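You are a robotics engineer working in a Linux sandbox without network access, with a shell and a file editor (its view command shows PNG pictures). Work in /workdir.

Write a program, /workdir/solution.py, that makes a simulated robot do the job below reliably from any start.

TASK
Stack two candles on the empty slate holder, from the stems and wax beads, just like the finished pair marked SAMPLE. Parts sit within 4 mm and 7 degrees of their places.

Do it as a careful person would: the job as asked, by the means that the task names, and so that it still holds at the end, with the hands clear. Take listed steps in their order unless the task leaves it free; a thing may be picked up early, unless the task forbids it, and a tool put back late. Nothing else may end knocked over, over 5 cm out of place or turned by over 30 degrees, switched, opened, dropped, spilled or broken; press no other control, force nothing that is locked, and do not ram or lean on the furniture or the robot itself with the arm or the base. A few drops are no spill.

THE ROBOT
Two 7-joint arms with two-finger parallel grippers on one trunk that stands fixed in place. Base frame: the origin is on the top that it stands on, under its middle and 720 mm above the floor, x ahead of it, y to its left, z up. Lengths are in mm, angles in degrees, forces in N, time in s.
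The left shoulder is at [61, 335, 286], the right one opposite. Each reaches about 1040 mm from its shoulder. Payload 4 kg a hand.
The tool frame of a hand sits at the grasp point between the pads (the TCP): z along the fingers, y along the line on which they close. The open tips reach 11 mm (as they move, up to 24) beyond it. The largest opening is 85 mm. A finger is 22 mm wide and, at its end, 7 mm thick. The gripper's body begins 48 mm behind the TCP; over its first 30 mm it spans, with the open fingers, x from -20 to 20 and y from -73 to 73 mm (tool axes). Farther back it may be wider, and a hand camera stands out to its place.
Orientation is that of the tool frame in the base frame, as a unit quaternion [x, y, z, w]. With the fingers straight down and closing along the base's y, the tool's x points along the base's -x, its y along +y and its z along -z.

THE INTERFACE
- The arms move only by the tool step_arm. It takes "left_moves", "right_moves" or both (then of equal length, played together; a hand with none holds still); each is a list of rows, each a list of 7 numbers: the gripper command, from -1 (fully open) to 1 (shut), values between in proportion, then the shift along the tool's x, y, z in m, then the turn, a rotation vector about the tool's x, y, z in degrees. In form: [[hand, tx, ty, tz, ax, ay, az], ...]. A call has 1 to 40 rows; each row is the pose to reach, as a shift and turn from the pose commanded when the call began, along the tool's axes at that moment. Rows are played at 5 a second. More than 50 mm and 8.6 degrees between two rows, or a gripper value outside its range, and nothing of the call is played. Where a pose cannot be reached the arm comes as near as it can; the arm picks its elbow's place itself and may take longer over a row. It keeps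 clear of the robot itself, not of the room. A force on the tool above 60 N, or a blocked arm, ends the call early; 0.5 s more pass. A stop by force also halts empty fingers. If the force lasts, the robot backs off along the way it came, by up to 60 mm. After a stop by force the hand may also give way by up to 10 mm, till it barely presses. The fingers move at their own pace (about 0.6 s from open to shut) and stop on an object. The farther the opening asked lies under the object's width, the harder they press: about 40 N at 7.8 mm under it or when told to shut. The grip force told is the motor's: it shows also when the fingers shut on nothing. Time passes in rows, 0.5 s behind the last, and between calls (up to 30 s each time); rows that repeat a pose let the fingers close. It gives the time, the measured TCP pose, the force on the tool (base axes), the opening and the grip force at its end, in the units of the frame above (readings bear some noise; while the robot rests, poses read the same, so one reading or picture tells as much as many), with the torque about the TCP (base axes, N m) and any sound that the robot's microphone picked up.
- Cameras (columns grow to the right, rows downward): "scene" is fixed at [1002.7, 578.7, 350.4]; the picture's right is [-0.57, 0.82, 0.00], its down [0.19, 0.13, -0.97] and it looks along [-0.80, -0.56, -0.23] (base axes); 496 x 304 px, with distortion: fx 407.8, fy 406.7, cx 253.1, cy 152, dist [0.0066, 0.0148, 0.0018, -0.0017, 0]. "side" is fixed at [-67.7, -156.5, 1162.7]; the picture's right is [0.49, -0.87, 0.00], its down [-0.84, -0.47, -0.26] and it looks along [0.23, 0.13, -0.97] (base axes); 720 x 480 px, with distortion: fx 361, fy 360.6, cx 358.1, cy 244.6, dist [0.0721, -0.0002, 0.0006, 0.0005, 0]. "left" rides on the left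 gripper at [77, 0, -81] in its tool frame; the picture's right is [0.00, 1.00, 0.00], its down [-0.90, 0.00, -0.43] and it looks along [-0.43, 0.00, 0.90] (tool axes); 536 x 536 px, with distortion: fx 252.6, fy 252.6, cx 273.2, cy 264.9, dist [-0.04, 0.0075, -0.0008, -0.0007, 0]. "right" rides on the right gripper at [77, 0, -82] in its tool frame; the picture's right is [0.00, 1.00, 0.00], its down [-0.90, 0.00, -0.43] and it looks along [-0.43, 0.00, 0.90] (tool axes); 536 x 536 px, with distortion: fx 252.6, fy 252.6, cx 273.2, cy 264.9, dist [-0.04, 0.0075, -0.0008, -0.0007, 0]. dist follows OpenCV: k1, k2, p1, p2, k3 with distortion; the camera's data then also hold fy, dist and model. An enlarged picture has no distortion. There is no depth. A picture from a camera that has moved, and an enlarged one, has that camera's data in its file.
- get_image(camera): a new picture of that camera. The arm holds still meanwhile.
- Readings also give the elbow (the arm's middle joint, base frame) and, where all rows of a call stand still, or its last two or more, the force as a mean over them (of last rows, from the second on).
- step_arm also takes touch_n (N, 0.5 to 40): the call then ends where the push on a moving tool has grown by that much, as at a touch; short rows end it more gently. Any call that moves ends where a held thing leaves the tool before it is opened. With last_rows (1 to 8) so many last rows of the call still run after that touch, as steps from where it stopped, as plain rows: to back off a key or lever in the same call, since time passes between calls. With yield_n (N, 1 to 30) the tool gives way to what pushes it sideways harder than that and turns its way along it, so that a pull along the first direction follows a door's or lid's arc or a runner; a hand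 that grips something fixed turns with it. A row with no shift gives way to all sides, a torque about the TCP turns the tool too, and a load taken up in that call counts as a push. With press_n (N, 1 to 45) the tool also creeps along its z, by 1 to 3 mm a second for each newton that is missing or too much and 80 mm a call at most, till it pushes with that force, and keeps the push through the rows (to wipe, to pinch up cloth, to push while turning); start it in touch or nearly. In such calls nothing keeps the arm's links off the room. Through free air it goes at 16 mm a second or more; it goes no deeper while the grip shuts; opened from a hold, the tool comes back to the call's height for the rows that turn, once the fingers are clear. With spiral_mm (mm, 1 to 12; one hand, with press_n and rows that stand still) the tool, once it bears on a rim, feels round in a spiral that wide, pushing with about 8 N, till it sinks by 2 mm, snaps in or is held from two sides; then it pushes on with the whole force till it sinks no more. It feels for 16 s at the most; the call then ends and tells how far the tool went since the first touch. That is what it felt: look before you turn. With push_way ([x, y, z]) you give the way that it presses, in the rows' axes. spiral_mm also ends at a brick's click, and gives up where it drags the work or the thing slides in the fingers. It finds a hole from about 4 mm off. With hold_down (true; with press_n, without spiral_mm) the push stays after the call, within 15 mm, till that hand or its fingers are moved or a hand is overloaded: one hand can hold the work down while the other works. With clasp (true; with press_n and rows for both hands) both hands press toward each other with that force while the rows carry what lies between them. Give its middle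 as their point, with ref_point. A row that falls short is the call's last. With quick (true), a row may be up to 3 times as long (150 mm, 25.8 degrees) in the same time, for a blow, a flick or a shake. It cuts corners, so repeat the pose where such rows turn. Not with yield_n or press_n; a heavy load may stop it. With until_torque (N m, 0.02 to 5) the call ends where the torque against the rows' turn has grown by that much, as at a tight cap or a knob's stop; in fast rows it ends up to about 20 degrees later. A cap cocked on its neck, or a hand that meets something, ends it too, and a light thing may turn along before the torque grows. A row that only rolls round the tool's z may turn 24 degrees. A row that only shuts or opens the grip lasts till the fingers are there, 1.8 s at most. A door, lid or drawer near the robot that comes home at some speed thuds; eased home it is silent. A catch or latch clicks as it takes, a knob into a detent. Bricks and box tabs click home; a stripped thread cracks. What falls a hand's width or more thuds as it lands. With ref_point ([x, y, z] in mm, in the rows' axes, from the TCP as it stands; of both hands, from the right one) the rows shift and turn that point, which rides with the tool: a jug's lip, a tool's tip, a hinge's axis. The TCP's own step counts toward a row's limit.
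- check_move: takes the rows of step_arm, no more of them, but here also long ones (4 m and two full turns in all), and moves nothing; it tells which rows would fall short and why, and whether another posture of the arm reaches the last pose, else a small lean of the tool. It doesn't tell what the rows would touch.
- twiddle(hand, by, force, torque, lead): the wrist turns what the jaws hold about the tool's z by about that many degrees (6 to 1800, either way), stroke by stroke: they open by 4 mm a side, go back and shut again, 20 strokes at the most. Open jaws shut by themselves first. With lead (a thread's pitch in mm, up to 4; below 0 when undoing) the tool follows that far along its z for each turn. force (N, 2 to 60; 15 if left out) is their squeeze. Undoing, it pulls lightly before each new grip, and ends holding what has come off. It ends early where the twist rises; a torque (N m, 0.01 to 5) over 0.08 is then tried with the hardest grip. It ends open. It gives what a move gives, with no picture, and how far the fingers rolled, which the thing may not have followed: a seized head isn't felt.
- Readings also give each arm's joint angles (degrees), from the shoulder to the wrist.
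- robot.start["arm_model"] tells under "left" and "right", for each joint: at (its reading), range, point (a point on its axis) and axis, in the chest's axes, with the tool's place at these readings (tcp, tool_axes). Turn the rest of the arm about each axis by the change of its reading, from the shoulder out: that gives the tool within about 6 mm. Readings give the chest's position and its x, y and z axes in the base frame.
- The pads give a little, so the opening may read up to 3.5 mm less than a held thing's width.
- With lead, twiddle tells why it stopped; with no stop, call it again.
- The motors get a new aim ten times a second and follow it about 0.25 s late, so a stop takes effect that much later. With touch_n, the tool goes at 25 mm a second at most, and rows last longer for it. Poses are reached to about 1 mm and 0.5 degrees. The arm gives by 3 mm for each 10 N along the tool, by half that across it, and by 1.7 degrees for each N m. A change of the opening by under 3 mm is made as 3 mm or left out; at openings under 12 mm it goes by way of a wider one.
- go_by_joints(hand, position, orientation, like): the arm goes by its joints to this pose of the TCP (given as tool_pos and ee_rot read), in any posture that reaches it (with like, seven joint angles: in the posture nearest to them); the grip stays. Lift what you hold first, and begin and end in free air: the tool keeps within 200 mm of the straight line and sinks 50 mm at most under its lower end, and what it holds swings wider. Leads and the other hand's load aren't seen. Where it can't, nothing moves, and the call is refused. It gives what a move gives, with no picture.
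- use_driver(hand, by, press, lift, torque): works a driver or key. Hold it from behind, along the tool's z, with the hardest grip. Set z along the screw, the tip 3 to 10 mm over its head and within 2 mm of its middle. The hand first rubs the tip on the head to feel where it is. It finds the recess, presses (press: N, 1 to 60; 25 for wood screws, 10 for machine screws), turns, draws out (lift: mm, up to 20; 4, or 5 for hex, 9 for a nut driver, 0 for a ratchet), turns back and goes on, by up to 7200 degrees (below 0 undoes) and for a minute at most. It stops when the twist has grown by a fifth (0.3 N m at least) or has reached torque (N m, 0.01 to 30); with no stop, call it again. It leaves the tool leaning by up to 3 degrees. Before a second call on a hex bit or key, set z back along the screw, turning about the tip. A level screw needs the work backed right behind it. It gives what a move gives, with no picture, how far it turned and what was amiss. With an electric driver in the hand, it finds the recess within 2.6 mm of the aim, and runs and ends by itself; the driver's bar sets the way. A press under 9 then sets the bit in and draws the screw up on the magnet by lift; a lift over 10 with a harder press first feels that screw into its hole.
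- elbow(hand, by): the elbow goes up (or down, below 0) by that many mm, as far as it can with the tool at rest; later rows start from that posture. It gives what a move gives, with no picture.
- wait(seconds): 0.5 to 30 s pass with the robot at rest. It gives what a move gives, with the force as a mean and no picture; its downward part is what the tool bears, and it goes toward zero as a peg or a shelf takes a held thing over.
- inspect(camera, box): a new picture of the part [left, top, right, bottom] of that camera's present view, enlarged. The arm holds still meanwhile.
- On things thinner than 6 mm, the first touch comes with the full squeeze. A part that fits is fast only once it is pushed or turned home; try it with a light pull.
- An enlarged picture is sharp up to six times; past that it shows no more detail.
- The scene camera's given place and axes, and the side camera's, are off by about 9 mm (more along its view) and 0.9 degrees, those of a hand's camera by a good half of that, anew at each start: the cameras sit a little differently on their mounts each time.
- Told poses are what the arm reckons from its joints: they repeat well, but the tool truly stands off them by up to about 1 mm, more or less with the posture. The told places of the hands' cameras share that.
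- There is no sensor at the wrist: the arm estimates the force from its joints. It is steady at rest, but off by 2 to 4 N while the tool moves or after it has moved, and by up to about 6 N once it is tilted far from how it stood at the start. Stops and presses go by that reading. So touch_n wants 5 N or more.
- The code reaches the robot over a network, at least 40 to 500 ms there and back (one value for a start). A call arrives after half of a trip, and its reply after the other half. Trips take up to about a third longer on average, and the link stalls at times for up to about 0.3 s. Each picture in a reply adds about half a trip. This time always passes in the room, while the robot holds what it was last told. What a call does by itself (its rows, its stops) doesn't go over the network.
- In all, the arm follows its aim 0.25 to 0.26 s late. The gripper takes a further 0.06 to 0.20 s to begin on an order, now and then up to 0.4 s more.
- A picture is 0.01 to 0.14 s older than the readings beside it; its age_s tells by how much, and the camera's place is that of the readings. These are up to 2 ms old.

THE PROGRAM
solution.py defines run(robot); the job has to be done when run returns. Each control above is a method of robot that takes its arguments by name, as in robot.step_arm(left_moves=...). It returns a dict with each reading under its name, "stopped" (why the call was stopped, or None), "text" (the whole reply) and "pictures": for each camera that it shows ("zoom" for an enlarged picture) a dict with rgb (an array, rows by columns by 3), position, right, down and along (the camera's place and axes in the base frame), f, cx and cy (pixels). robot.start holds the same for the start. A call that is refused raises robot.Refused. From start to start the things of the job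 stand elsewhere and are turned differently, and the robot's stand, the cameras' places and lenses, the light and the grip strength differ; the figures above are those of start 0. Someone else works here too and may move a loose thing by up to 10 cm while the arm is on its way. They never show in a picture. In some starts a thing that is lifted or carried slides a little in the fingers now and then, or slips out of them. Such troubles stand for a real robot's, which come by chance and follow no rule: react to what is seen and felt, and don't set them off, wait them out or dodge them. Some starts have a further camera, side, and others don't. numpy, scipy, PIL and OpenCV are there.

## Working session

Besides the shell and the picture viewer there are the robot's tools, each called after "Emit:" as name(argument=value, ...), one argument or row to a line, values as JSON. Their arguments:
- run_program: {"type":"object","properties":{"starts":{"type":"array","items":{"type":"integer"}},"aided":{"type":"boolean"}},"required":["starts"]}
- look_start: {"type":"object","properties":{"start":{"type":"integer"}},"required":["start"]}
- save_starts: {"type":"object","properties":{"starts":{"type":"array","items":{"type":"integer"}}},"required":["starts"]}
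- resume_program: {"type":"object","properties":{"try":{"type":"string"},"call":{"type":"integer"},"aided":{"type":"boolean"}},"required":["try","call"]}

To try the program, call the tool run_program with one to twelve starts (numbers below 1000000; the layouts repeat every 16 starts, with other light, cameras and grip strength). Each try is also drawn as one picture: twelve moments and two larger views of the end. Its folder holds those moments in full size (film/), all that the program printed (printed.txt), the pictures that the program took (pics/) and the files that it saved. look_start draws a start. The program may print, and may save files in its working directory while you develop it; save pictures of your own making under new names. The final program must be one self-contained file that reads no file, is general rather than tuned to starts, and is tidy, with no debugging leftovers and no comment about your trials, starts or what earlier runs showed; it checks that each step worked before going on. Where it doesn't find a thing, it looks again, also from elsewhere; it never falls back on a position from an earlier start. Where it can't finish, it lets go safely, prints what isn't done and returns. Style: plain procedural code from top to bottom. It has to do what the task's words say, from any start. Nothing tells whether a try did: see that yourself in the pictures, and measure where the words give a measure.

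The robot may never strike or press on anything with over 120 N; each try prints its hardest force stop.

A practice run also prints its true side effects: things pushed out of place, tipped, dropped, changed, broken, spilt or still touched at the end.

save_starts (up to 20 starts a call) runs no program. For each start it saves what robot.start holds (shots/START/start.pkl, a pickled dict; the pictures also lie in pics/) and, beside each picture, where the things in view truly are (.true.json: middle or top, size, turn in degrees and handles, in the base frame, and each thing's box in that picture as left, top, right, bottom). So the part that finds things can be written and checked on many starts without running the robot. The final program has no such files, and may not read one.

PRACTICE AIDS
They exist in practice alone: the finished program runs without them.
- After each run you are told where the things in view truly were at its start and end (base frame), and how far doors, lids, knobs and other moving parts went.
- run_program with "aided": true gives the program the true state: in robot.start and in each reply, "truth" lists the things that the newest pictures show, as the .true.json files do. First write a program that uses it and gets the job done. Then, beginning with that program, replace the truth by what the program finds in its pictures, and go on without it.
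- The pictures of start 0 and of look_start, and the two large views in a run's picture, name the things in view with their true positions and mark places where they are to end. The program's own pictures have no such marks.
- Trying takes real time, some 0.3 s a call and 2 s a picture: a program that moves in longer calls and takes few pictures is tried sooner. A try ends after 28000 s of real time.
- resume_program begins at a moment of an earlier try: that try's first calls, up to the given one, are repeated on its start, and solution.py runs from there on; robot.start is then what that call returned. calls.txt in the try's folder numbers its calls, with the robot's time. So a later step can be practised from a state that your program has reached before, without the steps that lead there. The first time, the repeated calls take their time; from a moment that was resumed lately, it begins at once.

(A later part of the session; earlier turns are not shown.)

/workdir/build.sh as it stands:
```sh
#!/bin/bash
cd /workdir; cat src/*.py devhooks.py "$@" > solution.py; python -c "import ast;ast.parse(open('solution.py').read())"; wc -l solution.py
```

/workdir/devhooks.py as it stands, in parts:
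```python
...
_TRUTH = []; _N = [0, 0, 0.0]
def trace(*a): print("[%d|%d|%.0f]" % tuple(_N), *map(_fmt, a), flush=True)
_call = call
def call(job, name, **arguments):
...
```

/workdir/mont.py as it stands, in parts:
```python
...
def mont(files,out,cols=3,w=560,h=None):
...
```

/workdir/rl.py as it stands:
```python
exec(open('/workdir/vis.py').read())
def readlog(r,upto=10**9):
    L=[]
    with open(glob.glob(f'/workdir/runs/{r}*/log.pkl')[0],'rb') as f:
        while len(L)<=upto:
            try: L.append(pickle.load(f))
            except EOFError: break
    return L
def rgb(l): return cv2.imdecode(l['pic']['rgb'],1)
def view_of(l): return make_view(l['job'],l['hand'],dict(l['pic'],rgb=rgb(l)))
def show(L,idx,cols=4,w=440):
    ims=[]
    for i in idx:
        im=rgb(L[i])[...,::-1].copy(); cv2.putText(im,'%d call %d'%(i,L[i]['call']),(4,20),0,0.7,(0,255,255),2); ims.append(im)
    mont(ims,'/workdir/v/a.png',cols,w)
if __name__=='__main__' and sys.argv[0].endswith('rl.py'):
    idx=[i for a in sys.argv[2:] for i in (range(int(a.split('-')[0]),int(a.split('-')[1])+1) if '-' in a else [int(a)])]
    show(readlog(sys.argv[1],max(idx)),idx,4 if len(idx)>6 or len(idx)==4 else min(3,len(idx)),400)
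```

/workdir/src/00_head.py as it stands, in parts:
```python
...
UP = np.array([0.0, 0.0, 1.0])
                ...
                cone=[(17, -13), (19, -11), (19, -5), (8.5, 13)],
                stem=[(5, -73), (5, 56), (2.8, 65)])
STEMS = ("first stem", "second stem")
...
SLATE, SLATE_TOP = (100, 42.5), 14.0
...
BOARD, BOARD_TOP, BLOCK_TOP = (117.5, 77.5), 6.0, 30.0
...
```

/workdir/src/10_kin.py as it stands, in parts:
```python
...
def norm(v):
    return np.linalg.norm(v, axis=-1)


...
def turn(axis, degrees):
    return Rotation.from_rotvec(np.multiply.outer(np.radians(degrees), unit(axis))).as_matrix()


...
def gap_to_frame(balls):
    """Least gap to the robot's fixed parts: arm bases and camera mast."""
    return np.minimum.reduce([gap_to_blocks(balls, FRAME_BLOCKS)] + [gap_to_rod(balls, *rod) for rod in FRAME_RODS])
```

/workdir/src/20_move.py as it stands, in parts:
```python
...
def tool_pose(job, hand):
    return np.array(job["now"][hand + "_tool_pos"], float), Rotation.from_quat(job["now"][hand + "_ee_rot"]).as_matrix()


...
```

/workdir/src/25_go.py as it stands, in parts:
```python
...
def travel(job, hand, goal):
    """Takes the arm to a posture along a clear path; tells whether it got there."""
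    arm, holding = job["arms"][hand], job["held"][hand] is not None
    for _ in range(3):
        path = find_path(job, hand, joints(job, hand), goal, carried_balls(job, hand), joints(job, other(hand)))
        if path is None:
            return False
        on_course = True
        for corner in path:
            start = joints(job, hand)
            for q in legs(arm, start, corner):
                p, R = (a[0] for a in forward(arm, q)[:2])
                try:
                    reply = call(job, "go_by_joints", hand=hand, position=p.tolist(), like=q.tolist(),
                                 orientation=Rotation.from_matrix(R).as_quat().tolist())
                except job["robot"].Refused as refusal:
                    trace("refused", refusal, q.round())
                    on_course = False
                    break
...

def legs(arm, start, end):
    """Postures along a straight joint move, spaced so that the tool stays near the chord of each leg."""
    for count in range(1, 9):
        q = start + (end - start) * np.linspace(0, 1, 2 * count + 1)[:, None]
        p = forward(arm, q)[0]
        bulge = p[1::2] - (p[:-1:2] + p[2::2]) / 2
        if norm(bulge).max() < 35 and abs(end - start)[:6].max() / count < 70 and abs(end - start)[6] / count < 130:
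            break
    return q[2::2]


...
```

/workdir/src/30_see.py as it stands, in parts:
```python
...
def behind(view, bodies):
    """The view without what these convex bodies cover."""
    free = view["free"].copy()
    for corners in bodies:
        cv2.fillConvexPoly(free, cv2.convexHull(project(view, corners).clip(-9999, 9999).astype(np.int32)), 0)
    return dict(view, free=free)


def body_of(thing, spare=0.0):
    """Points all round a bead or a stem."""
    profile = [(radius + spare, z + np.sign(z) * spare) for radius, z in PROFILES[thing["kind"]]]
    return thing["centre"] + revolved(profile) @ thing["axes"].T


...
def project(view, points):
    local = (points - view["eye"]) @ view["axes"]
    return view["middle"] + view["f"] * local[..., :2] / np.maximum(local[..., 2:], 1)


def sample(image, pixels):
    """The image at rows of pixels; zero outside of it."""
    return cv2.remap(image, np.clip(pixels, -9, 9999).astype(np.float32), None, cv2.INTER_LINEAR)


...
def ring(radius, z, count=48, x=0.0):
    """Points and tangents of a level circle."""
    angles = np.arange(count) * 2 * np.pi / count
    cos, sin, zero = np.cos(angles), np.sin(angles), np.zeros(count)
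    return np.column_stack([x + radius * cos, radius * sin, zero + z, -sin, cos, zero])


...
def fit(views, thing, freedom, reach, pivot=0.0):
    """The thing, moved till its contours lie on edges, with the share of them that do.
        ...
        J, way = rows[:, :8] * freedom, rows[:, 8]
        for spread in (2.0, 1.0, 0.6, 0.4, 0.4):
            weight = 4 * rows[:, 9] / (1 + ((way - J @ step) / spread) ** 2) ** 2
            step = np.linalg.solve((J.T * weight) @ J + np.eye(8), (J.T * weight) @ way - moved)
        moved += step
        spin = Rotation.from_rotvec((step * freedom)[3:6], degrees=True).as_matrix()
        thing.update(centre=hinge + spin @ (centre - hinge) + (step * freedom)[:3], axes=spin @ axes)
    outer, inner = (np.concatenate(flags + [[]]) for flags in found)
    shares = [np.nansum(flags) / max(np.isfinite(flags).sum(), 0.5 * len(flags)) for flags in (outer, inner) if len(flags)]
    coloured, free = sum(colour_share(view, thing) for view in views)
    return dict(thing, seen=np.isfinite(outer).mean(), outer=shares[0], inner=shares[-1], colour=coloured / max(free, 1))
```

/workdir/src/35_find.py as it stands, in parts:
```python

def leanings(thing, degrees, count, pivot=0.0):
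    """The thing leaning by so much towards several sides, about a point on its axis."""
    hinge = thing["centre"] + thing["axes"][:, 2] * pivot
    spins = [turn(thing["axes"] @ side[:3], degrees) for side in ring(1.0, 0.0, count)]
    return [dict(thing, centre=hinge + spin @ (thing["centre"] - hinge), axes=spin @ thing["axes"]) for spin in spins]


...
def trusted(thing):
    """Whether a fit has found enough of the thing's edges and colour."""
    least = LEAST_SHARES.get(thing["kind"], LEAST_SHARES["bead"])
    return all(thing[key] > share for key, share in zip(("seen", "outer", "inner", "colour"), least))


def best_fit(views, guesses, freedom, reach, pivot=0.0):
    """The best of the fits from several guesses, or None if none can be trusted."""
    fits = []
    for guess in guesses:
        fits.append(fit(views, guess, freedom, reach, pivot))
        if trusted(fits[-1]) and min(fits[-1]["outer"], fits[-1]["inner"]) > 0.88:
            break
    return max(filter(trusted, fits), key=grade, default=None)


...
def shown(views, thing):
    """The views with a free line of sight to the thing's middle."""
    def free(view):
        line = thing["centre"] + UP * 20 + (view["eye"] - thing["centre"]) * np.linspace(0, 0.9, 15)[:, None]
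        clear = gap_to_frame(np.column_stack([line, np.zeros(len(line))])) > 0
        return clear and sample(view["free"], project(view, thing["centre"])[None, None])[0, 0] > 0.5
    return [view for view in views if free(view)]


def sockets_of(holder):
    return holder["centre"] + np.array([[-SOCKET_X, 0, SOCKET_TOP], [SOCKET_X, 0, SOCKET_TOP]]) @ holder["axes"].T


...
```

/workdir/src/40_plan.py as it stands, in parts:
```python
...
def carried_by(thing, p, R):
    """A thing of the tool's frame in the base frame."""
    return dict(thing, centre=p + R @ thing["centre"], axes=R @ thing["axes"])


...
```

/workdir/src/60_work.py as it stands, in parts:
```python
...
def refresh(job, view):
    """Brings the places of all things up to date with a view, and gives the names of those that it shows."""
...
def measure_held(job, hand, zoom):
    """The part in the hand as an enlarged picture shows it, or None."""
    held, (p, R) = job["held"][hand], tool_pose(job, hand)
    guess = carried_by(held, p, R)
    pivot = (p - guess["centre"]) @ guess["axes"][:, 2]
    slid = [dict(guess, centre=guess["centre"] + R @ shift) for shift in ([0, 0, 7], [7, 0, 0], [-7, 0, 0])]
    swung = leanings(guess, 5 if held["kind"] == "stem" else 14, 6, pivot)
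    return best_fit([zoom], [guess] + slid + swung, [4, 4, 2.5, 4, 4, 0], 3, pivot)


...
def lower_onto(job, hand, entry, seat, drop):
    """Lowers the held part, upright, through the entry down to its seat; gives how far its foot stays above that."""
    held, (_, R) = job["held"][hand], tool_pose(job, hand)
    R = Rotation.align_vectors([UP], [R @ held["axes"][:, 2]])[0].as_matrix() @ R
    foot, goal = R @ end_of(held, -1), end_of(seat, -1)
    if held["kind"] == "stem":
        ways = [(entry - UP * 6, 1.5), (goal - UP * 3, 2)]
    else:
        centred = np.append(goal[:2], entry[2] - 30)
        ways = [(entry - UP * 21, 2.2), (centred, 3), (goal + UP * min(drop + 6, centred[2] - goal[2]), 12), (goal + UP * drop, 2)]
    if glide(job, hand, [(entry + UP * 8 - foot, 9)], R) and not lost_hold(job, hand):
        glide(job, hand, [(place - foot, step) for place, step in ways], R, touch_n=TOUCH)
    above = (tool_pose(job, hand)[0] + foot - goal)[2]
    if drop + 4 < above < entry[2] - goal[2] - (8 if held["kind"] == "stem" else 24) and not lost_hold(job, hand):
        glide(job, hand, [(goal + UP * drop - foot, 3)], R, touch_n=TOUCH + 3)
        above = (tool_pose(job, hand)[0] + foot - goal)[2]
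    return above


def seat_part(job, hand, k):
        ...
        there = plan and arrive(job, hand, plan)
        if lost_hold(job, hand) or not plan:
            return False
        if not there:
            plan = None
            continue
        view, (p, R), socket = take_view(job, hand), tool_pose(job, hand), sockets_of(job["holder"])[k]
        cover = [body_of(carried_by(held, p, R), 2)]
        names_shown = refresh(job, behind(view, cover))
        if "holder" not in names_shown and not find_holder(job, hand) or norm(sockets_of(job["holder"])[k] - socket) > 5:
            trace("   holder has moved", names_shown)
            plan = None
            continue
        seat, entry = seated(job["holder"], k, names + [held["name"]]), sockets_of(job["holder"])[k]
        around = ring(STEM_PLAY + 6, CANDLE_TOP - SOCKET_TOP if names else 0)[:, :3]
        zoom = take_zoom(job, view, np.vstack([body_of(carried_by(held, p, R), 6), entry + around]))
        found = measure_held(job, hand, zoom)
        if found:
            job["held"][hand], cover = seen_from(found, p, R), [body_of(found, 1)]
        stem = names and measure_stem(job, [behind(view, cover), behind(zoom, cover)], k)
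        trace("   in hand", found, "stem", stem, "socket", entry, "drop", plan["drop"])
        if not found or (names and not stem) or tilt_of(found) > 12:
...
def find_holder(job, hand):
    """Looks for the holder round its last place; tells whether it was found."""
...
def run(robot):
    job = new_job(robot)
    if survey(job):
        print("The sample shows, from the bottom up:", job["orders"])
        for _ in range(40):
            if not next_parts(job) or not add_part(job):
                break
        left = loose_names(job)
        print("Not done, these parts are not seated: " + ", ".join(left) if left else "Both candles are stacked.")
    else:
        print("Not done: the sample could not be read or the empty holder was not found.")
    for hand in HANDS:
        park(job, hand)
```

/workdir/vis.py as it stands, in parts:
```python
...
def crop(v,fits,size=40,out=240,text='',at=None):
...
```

View /workdir/v/a.png

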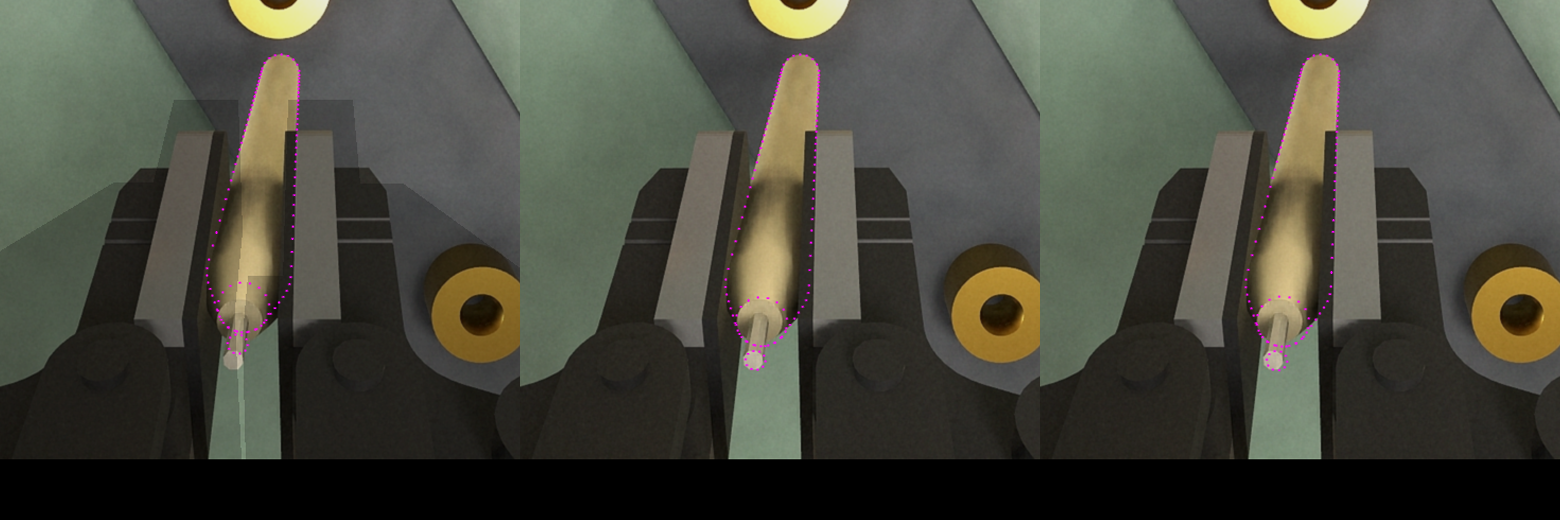

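```bash
cd /workdir && python - <<'E'
def sub(p,a,b):
    s=open(p).read(); assert a in s,(p,a); open(p,'w').write(s.replace(a,b))
sub('src/00_head.py','(2.8, 65)','(2.55, 65)')
sub('src/60_work.py','''    swung = leanings(guess, 5 if held["kind"] == "stem" else 14, 6, pivot)
    return best_fit([zoom], [guess] + slid + swung, [4, 4, 2.5, 4, 4, 0], 3, pivot)
''','''    if held["kind"] == "stem":
        zoom = dict(zoom, free=np.ones_like(zoom["free"]))
        swung = [turned_about(guess, p, turn(R[:, 1], degrees)) for degrees in (-5.0, 5.0, -11.0, 11.0)]
        return best_fit([zoom], [guess] + slid + swung, [1.5, 1.5, 2, 2, 2, 0], 3, pivot)
    return best_fit([zoom], [guess] + slid + leanings(guess, 14, 6), [4, 4, 2.5, 4, 4, 0], 3)
''')
sub('src/35_find.py','''def leanings(thing, degrees, count, pivot=0.0):''','''def turned_about(thing, hinge, spin):
    return dict(thing, centre=hinge + spin @ (thing["centre"] - hinge), axes=spin @ thing["axes"])


def leanings(thing, degrees, count, pivot=0.0):''')
sub('src/35_find.py','''    spins = [turn(thing["axes"] @ side[:3], degrees) for side in ring(1.0, 0.0, count)]
    return [dict(thing, centre=hinge + spin @ (thing["centre"] - hinge), axes=spin @ thing["axes"]) for spin in spins]
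''','''    return [turned_about(thing, hinge, turn(thing["axes"] @ side[:3], degrees)) for side in ring(1.0, 0.0, count)]
''')
sub('src/35_find.py','''        if trusted(fits[-1]) and min(fits[-1]["outer"], fits[-1]["inner"]) > 0.88:''','''        if trusted(fits[-1]) and min(fits[-1]["outer"], fits[-1]["inner"] + 0.4 * (guess["kind"] == "stem")) > 0.85:''')
sub('src/35_find.py','''    """The views with a free line of sight to the thing's middle."""
    def free(view):
        line = thing["centre"] + UP * 20 + (view["eye"] - thing["centre"]) * np.linspace(0, 0.9, 15)[:, None]
        clear = gap_to_frame(np.column_stack([line, np.zeros(len(line))])) > 0
        return clear and sample(view["free"], project(view, thing["centre"])[None, None])[0, 0] > 0.5
    return [view for view in views if free(view)]
''','''    """The views with a free line of sight to a good part of the thing."""
    half = dict(board=BOARD, holder=SLATE).get(thing["kind"], (0, 0))
    points = thing["centre"] + np.array([[x * half[0], y * half[1], 0] for x in (-0.8, -0.3, 0.3, 0.8) for y in (-0.8, 0.8)]) @ thing["axes"].T

    def free_share(view):
        lines = points[:, None] + UP * 20 + (view["eye"] - points)[:, None] * np.linspace(0, 0.9, 15)[:, None]
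        clear = gap_to_frame(np.concatenate([lines, np.zeros((len(points), 15, 1))], 2)) > 0
        return (clear * sample(view["free"], project(view, points)[None])[0]).mean()

    return [view for view in views if free_share(view) > 0.35]
''')
sub('src/60_work.py','''        names_shown = refresh(job, behind(view, cover))
        if "holder" not in names_shown and not find_holder(job, hand) or norm(sockets_of(job["holder"])[k] - socket) > 5:
            trace("   holder has moved", names_shown)
            plan = None
            continue
''','''        in_view = "holder" in refresh(job, behind(view, cover))
        if not in_view or norm(sockets_of(job["holder"])[k] - socket) > 5:
            trace("   holder has moved", in_view, job["holder"])
            if not in_view and not find_holder(job, hand):
                return False
            plan = None
            continue
''')
sub('src/25_go.py','''    for _ in range(3):
        path = find_path''','''    for attempt in range(4):
        path = find_path''')
sub('src/25_go.py','legs(arm, start, corner):','legs(arm, start, corner, 1 + attempt):')
sub('src/25_go.py','''def legs(arm, start, end):''','''def legs(arm, start, end, fineness):''')
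sub('src/25_go.py','''    return q[2::2]
''','''    return start + (end - start) * np.linspace(0, 1, count * fineness + 1)[1:, None]
''')
sub('src/60_work.py','''        for _ in range(40):''','''        for _ in range(16):''')
E
./build.sh; grep -n "stopped" -m3 runs/012_start4/printed.txt | cut -c1-300
```

```text
1590 solution.py
6:[59|16|196]    lowered 33.3 stopped in row 3 (right hand): the force on the tool changed by as much as was asked; the commanded pose now l
```

Emit:
run_program(
  starts=[4],
  aided=true,
)

```text
start 4: the program ran to its end; ended at 701 s after 294 calls; force stops 0; side effects: none; picture: runs/013_start4/film.png
truly, at the start (base frame, mm): slate holder middle [184.0, -42.0, 17.0], turned 46.0 degrees; wax stem middle [-109.0, -233.0, 79.0], turned 135.0 degrees; wax stem middle [368.0, 248.0, 79.0], turned 133.0 degrees; blue wax bead middle [476.0, 237.0, 8.0], turned 23.0 degrees; pink wax bead middle [-13.0, -229.0, 20.0], turned 178.0 degrees; yellow wax bead middle [33.0, -97.0, 16.0], turned 141.0 degrees; green wax bead middle [278.0, 279.0, 11.0], turned 68.0 degrees; red wax bead middle [-72.0, -318.0, 19.0], turned 118.0 degrees; purple wax bead middle [94.0, -211.0, 14.0], turned 129.0 degrees; orange wax bead middle [210.0, 147.0, 17.0], turned -100.0 degrees; white wax bead middle [319.0, 31.0, 13.0], turned -65.0 degrees; teal wax bead middle [-190.0, -205.0, 14.0], turned -34.0 degrees; brown wax bead middle [406.0, 289.0, 15.0], turned -32.0 degrees; right bead board middle [337.0, 161.0, 15.0], turned 43.0 degrees
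truly, at the end (base frame, mm): slate holder middle [184.0, -42.0, 17.0], turned 46.0 degrees; wax stem middle [143.0, -83.0, 89.0], turned 90.0 degrees; wax stem middle [224.0, -1.0, 89.0], turned -9.0 degrees; blue wax bead middle [144.0, -84.0, 42.0], turned -45.0 degrees; pink wax bead middle [144.0, -84.0, 64.0], turned -136.0 degrees; yellow wax bead middle [144.0, -83.0, 88.0], turned 156.0 degrees; green wax bead middle [144.0, -84.0, 109.0], turned -68.0 degrees; red wax bead middle [142.0, -83.0, 133.0], turned -130.0 degrees; purple wax bead middle [225.0, -1.0, 44.0], turned -19.0 degrees; orange wax bead middle [223.0, -1.0, 65.0], turned -65.0 degrees; white wax bead middle [224.0, -1.0, 84.0], turned -39.0 degrees; teal wax bead middle [225.0, 0.0, 106.0], turned -71.0 degrees; brown wax bead middle [225.0, -1.0, 133.0], turned -63.0 degrees
0.6, -0.3, -0.2] None
[200|50|510]    held 38.1
[206|52|527]    in hand <[186.7, -116.9, 187.5] t0.3 err[0.7, -0.9, -0.5] t0 0.76/1.00/1.00/1.00> stem <[144.2, -84.2, 89.0] t0.3 err[0.2, -1.2, 0.0] t0 1.00/0.95/0.85/1.00> socket [143.2, -84.3, 34.0] drop 0.0
[208|52|535]    lowered 0.3 None
[211|53|538]    check <[143.0, -84.3, 132.5] t1.6 err[1.0, -1.3, -0.5] t0 1.00/1.00/1.00/0.95>
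[216|55|546] orange right 32 room 0.88 measured <[209.9, 145.6, 16.2] t0.1 err[0.9, -0.4, -0.8] t0 1.00/1.00/1.00/1.00>
[218|55|551]    down [-0.1, -0.1, -0.4] None
[220|55|555]    held 32.5
[225|57|561]    in hand <[275.4, -22.1, 186.6] t0.2 err[1.4, -0.1, -1.4] t0 0.62/1.00/0.99/1.00> stem <[224.7, -1.0, 89.0] t0.2 err[0.7, -0.0, 0.0] t0 1.00/0.94/0.38/1.00> socket [224.4, -1.0, 34.0] drop 0.0
[227|57|572]    lowered 0.1 None
[230|58|577]    check <[222.8, -1.0, 64.9] t0.8 err[-0.2, -0.0, -0.1] t0 1.00/0.97/0.61/0.81>
[234|60|581] white right 32 room 1.00 measured <[319.2, 30.0, 13.8] t14.6 err[0.2, 0.0, 0.8] t14 1.00/1.00/0.99/1.00>
[236|60|586]    down [-0.3, 0.4, 0.2] None
[238|60|590]    held 49.3
[242|62|595]    in hand <[276.6, 9.2, 180.8] t1.8 err[0.6, 0.2, -2.2] t0 0.76/0.98/0.89/1.00> stem <[224.2, -0.5, 89.0] t0.8 err[1.2, 0.5, -0.0] t1 1.00/0.97/0.35/1.00> socket [224.6, -1.1, 34.0] drop 0.0
[244|62|605]    lowered -0.1 None
[247|63|610]    check <[224.2, -1.0, 83.5] t0.9 err[0.2, -0.0, -0.5] t0 1.00/1.00/0.79/0.92>
[259|65|632] teal left 32 room 1.00 measured <[-189.7, -205.8, 14.0] t0.1 err[0.3, -0.8, 0.0] t0 1.00/1.00/0.98/1.00>
[261|65|638]    down [-0.2, 0.0, -0.2] None
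[263|65|642]    held 34.6
[268|67|650]    in hand <[272.8, -27.6, 189.6] t0.3 err[-0.2, 0.4, -0.4] t0 0.67/1.00/1.00/1.00> stem <[223.7, -0.5, 89.0] t0.9 err[0.7, 0.5, -0.0] t1 1.00/0.76/0.54/1.00> socket [224.2, -0.3, 34.0] drop 0.0
[270|67|659]    lowered -0.0 None
[273|68|663]    check <[224.9, -0.3, 106.0] t1.0 err[-0.1, -0.3, -0.0] t0 1.00/1.00/0.79/0.79>
[278|70|669] brown left 32 room 1.00 measured <[404.5, 288.0, 13.1] t0.3 err[-0.5, 0.0, 0.1] t0 1.00/1.00/0.99/0.76>
[280|70|674]    down [0.4, -0.2, 0.1] None
[282|70|678]    held 36.8
[286|72|682]    in hand <[278.6, 7.8, 188.6] t0.2 err[0.6, -0.2, 0.6] t0 0.72/1.00/1.00/0.69> stem <[224.5, -0.7, 89.0] t0.3 err[0.5, 0.3, 0.0] t0 1.00/0.93/0.46/0.98> socket [224.6, -0.9, 34.0] drop 0.0
[288|72|690]    lowered 0.5 None
[291|73|695]    check <[225.0, -0.8, 132.8] t2.1 err[-0.0, 0.2, -0.2] t0 1.00/0.97/0.93/0.74>
Both candles are stacked.
```

```bash
cd /workdir && cp solution.py good_v1.py && cut -c1-230 runs/013_start4/printed.txt | head -52
```

```text
The sample shows, from the bottom up: [['blue', 'pink', 'yellow', 'green', 'red'], ['purple', 'orange', 'white', 'teal', 'brown']]
[44|13|155] first stem right 20 room 1.00 measured <[-109.5, -232.3, 79.1] t0.5 err[-0.5, 0.7, 0.1] t0 1.00/0.96/0.31/1.00>
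[46|13|160]    down [-0.5, 0.4, -0.6] None
[48|13|164]    held 9.4
[53|15|172]    in hand <[162.6, -70.6, 127.4] t0.6 err[1.6, 1.4, -1.6] t1 1.00/0.76/0.92/0.98> stem [] socket [143.9, -83.7, 34.0] drop 0.0
[55|15|179]    lowered -1.7 None
[58|16|183]    check <[142.3, -84.2, 89.0] t0.2 err[-1.7, -0.2, -0.0] t0 1.00/0.90/0.90/0.99>
[63|18|195] second stem right 20 room 1.00 measured <[367.0, 245.4, 79.3] t0.5 err[-1.0, -2.6, 0.3] t0 1.00/0.64/0.88/0.71>
[65|18|200]    down [0.1, 0.9, -0.8] None
[67|18|205]    held 9.4
[71|20|214]    in hand <[221.1, 19.7, 127.4] t0.6 err[-0.9, 1.7, -1.6] t0 1.00/0.78/0.96/1.00> stem [] socket [224.1, -0.4, 34.0] drop 0.0
[73|20|222]    lowered -1.3 stopped in row 18 (right hand): the force on the tool changed by as much as was asked; the commanded pose now 
[76|21|226]    check <[223.5, -1.2, 89.0] t0.7 err[-0.5, -0.2, -0.0] t0 1.00/0.99/0.99/1.00>
[84|23|240] blue left 32 room 1.00 measured <[475.5, 236.6, 8.3] t0.8 err[-0.5, -0.4, 0.3] t0 1.00/0.92/0.97/1.00>
[86|23|246]    down [-0.1, -1.0, 0.1] None
[88|23|251]    held 50.0
[92|25|255]    in hand <[195.9, -100.8, 182.6] t1.3 err[-0.1, 0.2, -1.4] t1 0.78/1.00/0.82/1.00> stem <[144.1, -83.9, 89.0] t0.5 err[0.1, 0.1, -0.0] t0 1.00/0.91/0.91/1.00> socket [143.9, -83.7, 34.0] drop 0.0
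[94|25|267]    lowered -0.1 None
[97|26|272]    check <[143.5, -83.9, 41.4] t0.6 err[-0.5, 0.1, -0.6] t0 1.00/0.92/0.64/0.83>
[106|28|296] pink left 32 room 1.00 measured <[-12.7, -229.1, 19.6] t0.3 err[0.3, -0.1, -0.4] t0 1.00/1.00/1.00/1.00>
[108|28|301]    down [0.0, 0.7, 0.4] None
[110|28|306]    held 35.3
[114|30|310]    in hand <[98.1, -114.6, 190.6] t0.1 err[0.1, 0.4, -0.4] t0 0.68/1.00/1.00/1.00> stem <[143.6, -83.2, 89.0] t0.6 err[-0.4, 0.8, -0.0] t0 1.00/0.99/0.65/1.00> socket [144.0, -83.4, 34.0] drop 0.0
[116|30|320]    lowered -0.5 None
[119|31|326]    check <[144.4, -83.4, 63.9] t0.4 err[0.4, 0.6, -0.1] t0 1.00/0.94/0.82/0.80>
[126|33|346] yellow left 25 room 0.84 measured <[33.5, -97.0, 14.6] t0.2 err[0.5, -0.0, -1.4] t0 1.00/0.85/1.00/1.00>
[128|33|351]    down [-0.8, -0.0, 0.4] None
[130|33|356]    held 45.1
[134|35|361]    in hand <[193.2, -107.7, 186.4] t2.5 err[0.2, -0.7, -1.6] t3 0.74/1.00/1.00/1.00> stem <[143.9, -83.6, 89.0] t0.4 err[-0.1, 0.4, -0.0] t0 1.00/0.85/0.62/0.95> socket [144.1, -84.0, 34.0] drop 6.0
[136|35|371]    lowered 5.6 None
[139|36|376]    check <[144.0, -82.4, 88.1] t1.5 err[-0.0, 0.6, 0.1] t0 1.00/1.00/0.82/0.97>
[146|38|386] green left 32 room 1.00 measured <[277.6, 279.0, 11.1] t0.3 err[-0.4, 0.0, 0.1] t0 1.00/0.96/1.00/1.00>
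[148|38|391]    down [-0.0, -0.9, -0.3] None
[150|38|395]    held 31.8
[154|39|401]    holder has moved False <[184.4, -41.8, 0.0] t0.0 0.95/0.94/0.92/0.68>
[161|42|421]    in hand <[99.6, -114.9, 185.9] t0.2 err[-0.4, 0.1, -0.1] t0 0.64/1.00/1.00/0.89> stem <[143.4, -83.2, 89.0] t0.6 err[-0.6, -0.2, -0.0] t0 1.00/0.89/0.69/1.00> socket [143.9, -83.4, 34.0] drop 0.0
[163|42|430]    lowered 0.3 None
[166|43|434]    check <[144.1, -82.9, 108.8] t0.5 err[0.1, 1.1, -0.2] t0 1.00/0.93/0.39/0.86>
[172|45|443] purple left 42 room 1.00 measured <[94.4, -211.8, 13.6] t18.4 err[0.4, -0.8, -0.4] t18 1.00/1.00/0.97/1.00>
[174|45|448]    down [-0.1, -0.3, -0.6] None
[176|45|452]    held 44.1
[182|47|468]    in hand <[271.6, -29.4, 184.5] t0.4 err[0.6, 0.6, -1.5] t1 0.72/1.00/0.99/1.00> stem <[223.9, -0.0, 89.0] t0.6 err[-0.1, 1.0, 0.0] t0 0.91/0.89/0.88/1.00> socket [224.6, -0.1, 34.0] drop 0.0
[184|47|480]    lowered -0.3 None
[187|48|485]    check <[224.7, -0.6, 43.8] t1.4 err[-0.3, 0.4, -0.2] t0 1.00/0.93/0.71/0.84>
[196|50|500] red right 32 room 0.84 measured <[-73.5, -319.1, 18.7] t0.2 err[-0.5, -1.1, -0.3] t0 1.00/1.00/1.00/1.00>
[198|50|505]    down [0.6, -0.3, -0.2] None
[200|50|510]    held 38.1
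[206|52|527]    in hand <[186.7, -116.9, 187.5] t0.3 err[0.7, -0.9, -0.5] t0 0.76/1.00/1.00/1.00> stem <[144.2, -84.2, 89.0] t0.3 err[0.2, -1.2, 0.0] t0 1.00/0.95/0.85/1.00> socket [143.2, -84.3, 34.0] drop 0.0
[208|52|535]    lowered 0.3 None
[211|53|538]    check <[143.0, -84.3, 132.5] t1.6 err[1.0, -1.3, -0.5] t0 1.00/1.00/1.00/0.95>
[216|55|546] orange right 32 room 0.88 measured <[209.9, 145.6, 16.2] t0.1 err[0.9, -0.4, -0.8] t0 1.00/1.00/1.00/1.00>
[218|55|551]    down [-0.1, -0.1, -0.4] None
```

View /workdir/runs/013_start4/film.png

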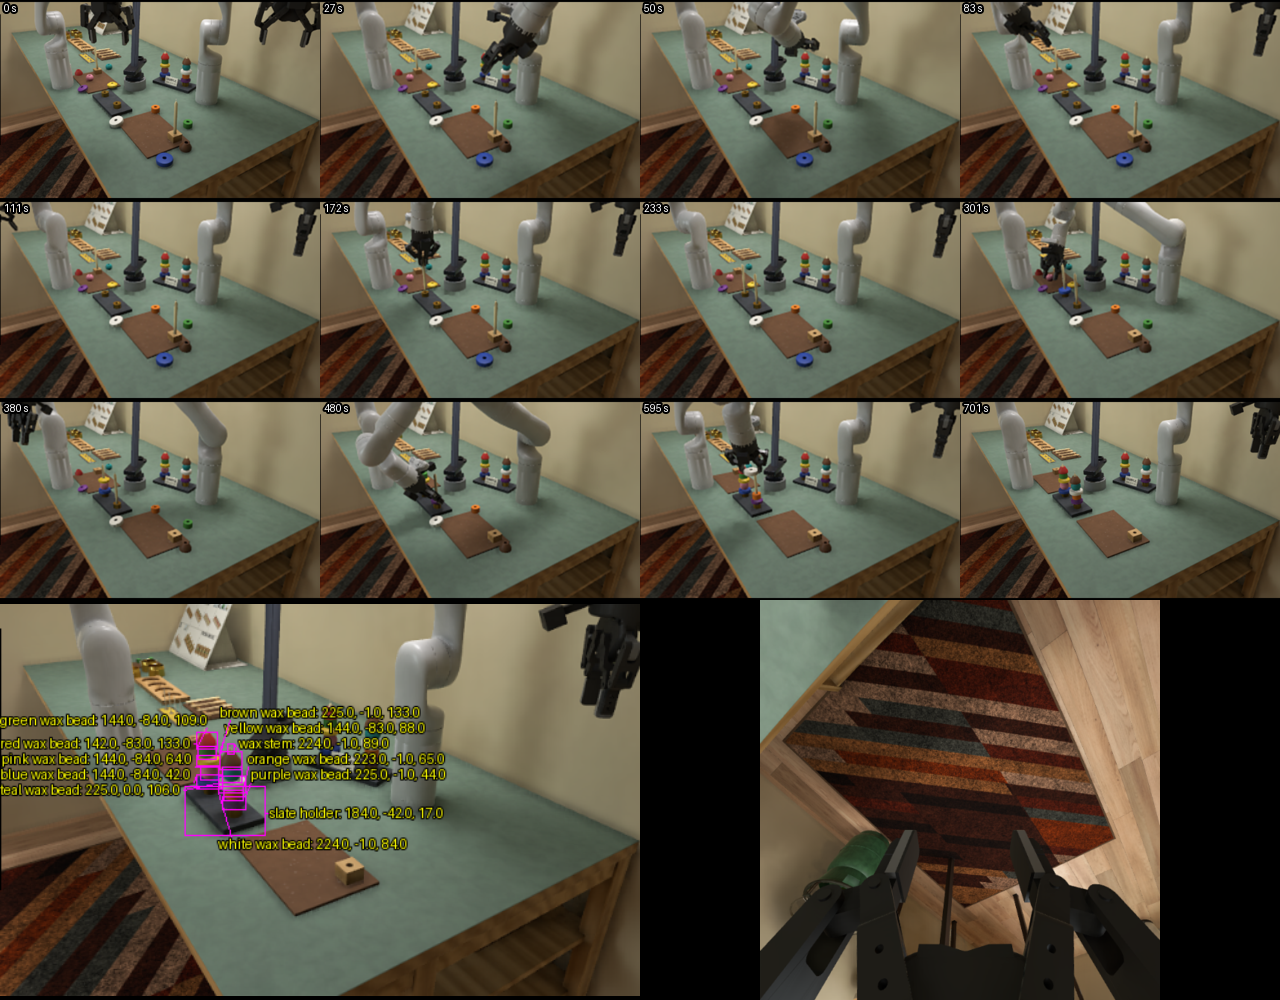

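```bash
cd /workdir && cat > t3.py <<'E'
exec(open('rl.py').read().split("if __name__")[0])
L=readlog('013_start4'); ims=[]
for i,l in enumerate(L):
    job=l['job']
    if l['name']!='get_image' or not job['holder'] or not job['held'][l['hand']]: continue
    v=view_of(l); hand=l['hand']; p,R=tool_pose(job,hand); g=carried_by(job['held'][hand],p,R); v=behind(v,[body_of(g,2)])
    f=fit([v],job['holder'],[6,6,.5,0,0,2],4); print(i,bool(shown([v],job['holder'])),f['centre'],[round(float(f[k]),2) for k in('seen','outer','inner','colour')])
    if i in (38,16,16): ims.append(crop(v,f,size=150,out=500))
l=L[17]; v=view_of(l); v0=view_of(L[16]); th=l['job']['things']['second stem']; f=best_fit([v0,v],[th],[6,6,.5,1.5,1.5,0],4,-73); ims.append(crop(v,[f],size=40,out=500,at=f['centre']+UP*30))
mont(ims,'v/a.png',2,500)
E
python t3.py
```

```text
13 True [184.2  -42.02   0.03] [0.55, 1.0, 1.0, 0.83]
18 True [183.7  -42.09   0.38] [0.87, 0.95, 0.97, 0.85]
23 True [184.25 -42.1    0.11] [0.65, 0.94, 0.92, 0.71]
28 True [184.36 -41.76   0.12] [0.89, 0.99, 0.96, 0.73]
33 True [184.41 -42.29   0.05] [0.93, 0.89, 0.92, 0.74]
38 True [184.44 -42.54   0.1 ] [0.57, 0.92, 0.0, 0.55]
39 True [184.95 -42.39   0.15] [0.99, 0.98, 0.92, 0.68]
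40 True [184.28 -41.75   0.11] [0.91, 0.98, 0.92, 0.66]
45 True [184.24 -41.8    0.11] [0.72, 0.81, 0.83, 0.63]
50 True [183.56 -42.7    0.26] [0.81, 0.87, 0.87, 0.57]
55 True [184.07 -42.64   0.17] [0.89, 0.77, 0.77, 0.65]
60 True [184.19 -42.66   0.1 ] [0.81, 0.8, 0.8, 0.67]
65 True [183.83 -41.99   0.14] [0.89, 0.76, 0.76, 0.58]
70 True [184.2  -42.49   0.08] [0.89, 0.86, 0.86, 0.58]
```

View /workdir/v/a.png

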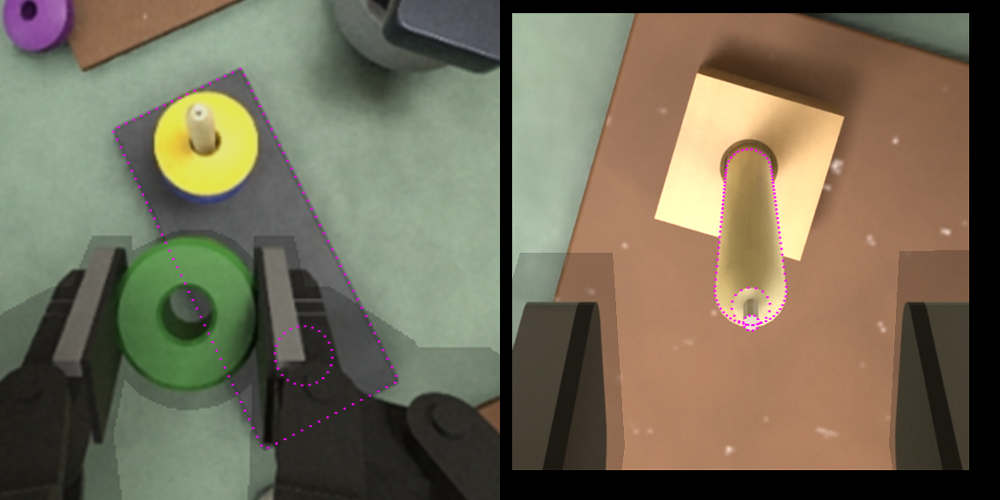

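```bash
cd /workdir && cat > ed.py <<'E'
def sub(p,a,b):
    p='/workdir/'+p; s=open(p).read(); assert s.count(a)==1,(p,s.count(a),a); open(p,'w').write(s.replace(a,b))
E
python - <<'E'
from ed import sub
sub('src/30_see.py','''    shares = [np.nansum(flags) / max(np.isfinite(flags).sum(), 0.5 * len(flags)) for flags in (outer, inner) if len(flags)]
''','''    shares = [np.nanmean(flags) for flags in (outer, inner) if np.isfinite(flags).sum() > 9] or [0.0]
''')
sub('devhooks.py','''def trace(*a): print("[%d|%d|%.0f]" % tuple(_N), *map(_fmt, a), flush=True)''','''def trace(*a):
    with open("trace.txt", "a") as f: print("[%d|%d|%.0f]" % tuple(_N), *map(_fmt, a), file=f)''')
open('/workdir/devhooks.py','a').write('''
_run = run
def run(robot):
    _run(robot)
    T = {}
    for cam in ("scene",):
        for t in robot.get_image(camera=cam).get("truth") or []: T[(t["name"], tuple(t["centre"]))] = t
    H = [t for t in T.values() if "holder" in t["name"]]
    if H:
        S = np.array(H[0]["centre"][:2]) + np.outer([-58, 58], turn(UP, H[0]["yaw"])[:2, 0])
        parts = [t for t in T.values() if "wax" in t["name"]]
        print("TRUTH n", len(parts), "worst off %.1f" % max(norm(S - t["centre"][:2]).min() for t in parts), "tilt", max(t["tilt"] for t in parts), "z", sorted(int(t["centre"][2]) for t in parts))
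''')
E
cat > ev.py <<'E'
import sys,glob,re,os
for d in sorted(glob.glob(f'/workdir/runs/{sys.argv[1]}*')):
    if not os.path.exists(d+'/trace.txt'): continue
    out=[]
    for l in open(d+'/trace.txt'):
        l=l.rstrip(); odd=any(k in l for k in ('moved','refused','off course','measured None','in hand None','stem None','check None','!'))
        for m in re.finditer(r't([\d.]+) err\[([^\]]*)\] t(\d+)',l):
            e=[float(x) for x in m[2].split(',')]
            if (e[0]**2+e[1]**2)**.5>2.8 or abs(e[2])>3 or abs(float(m[1])-int(m[3]))>3.5: odd=True
        m=re.search(r'lowered (\S+)',l)
        if m and not -3<float(m[1])<7: odd=True
        if 'down' in l and 'stopped' in l: odd=True
        m=re.search(r'held (\S+)',l)
        if m and float(m[1])<6: odd=True
        if odd: out.append(l[:215])
    print('==',os.path.basename(d),len(out)); print('\n'.join(out[:int(sys.argv[2]) if len(sys.argv)>2 else 12]))
E
./build.sh
```

```text
1603 solution.py
```

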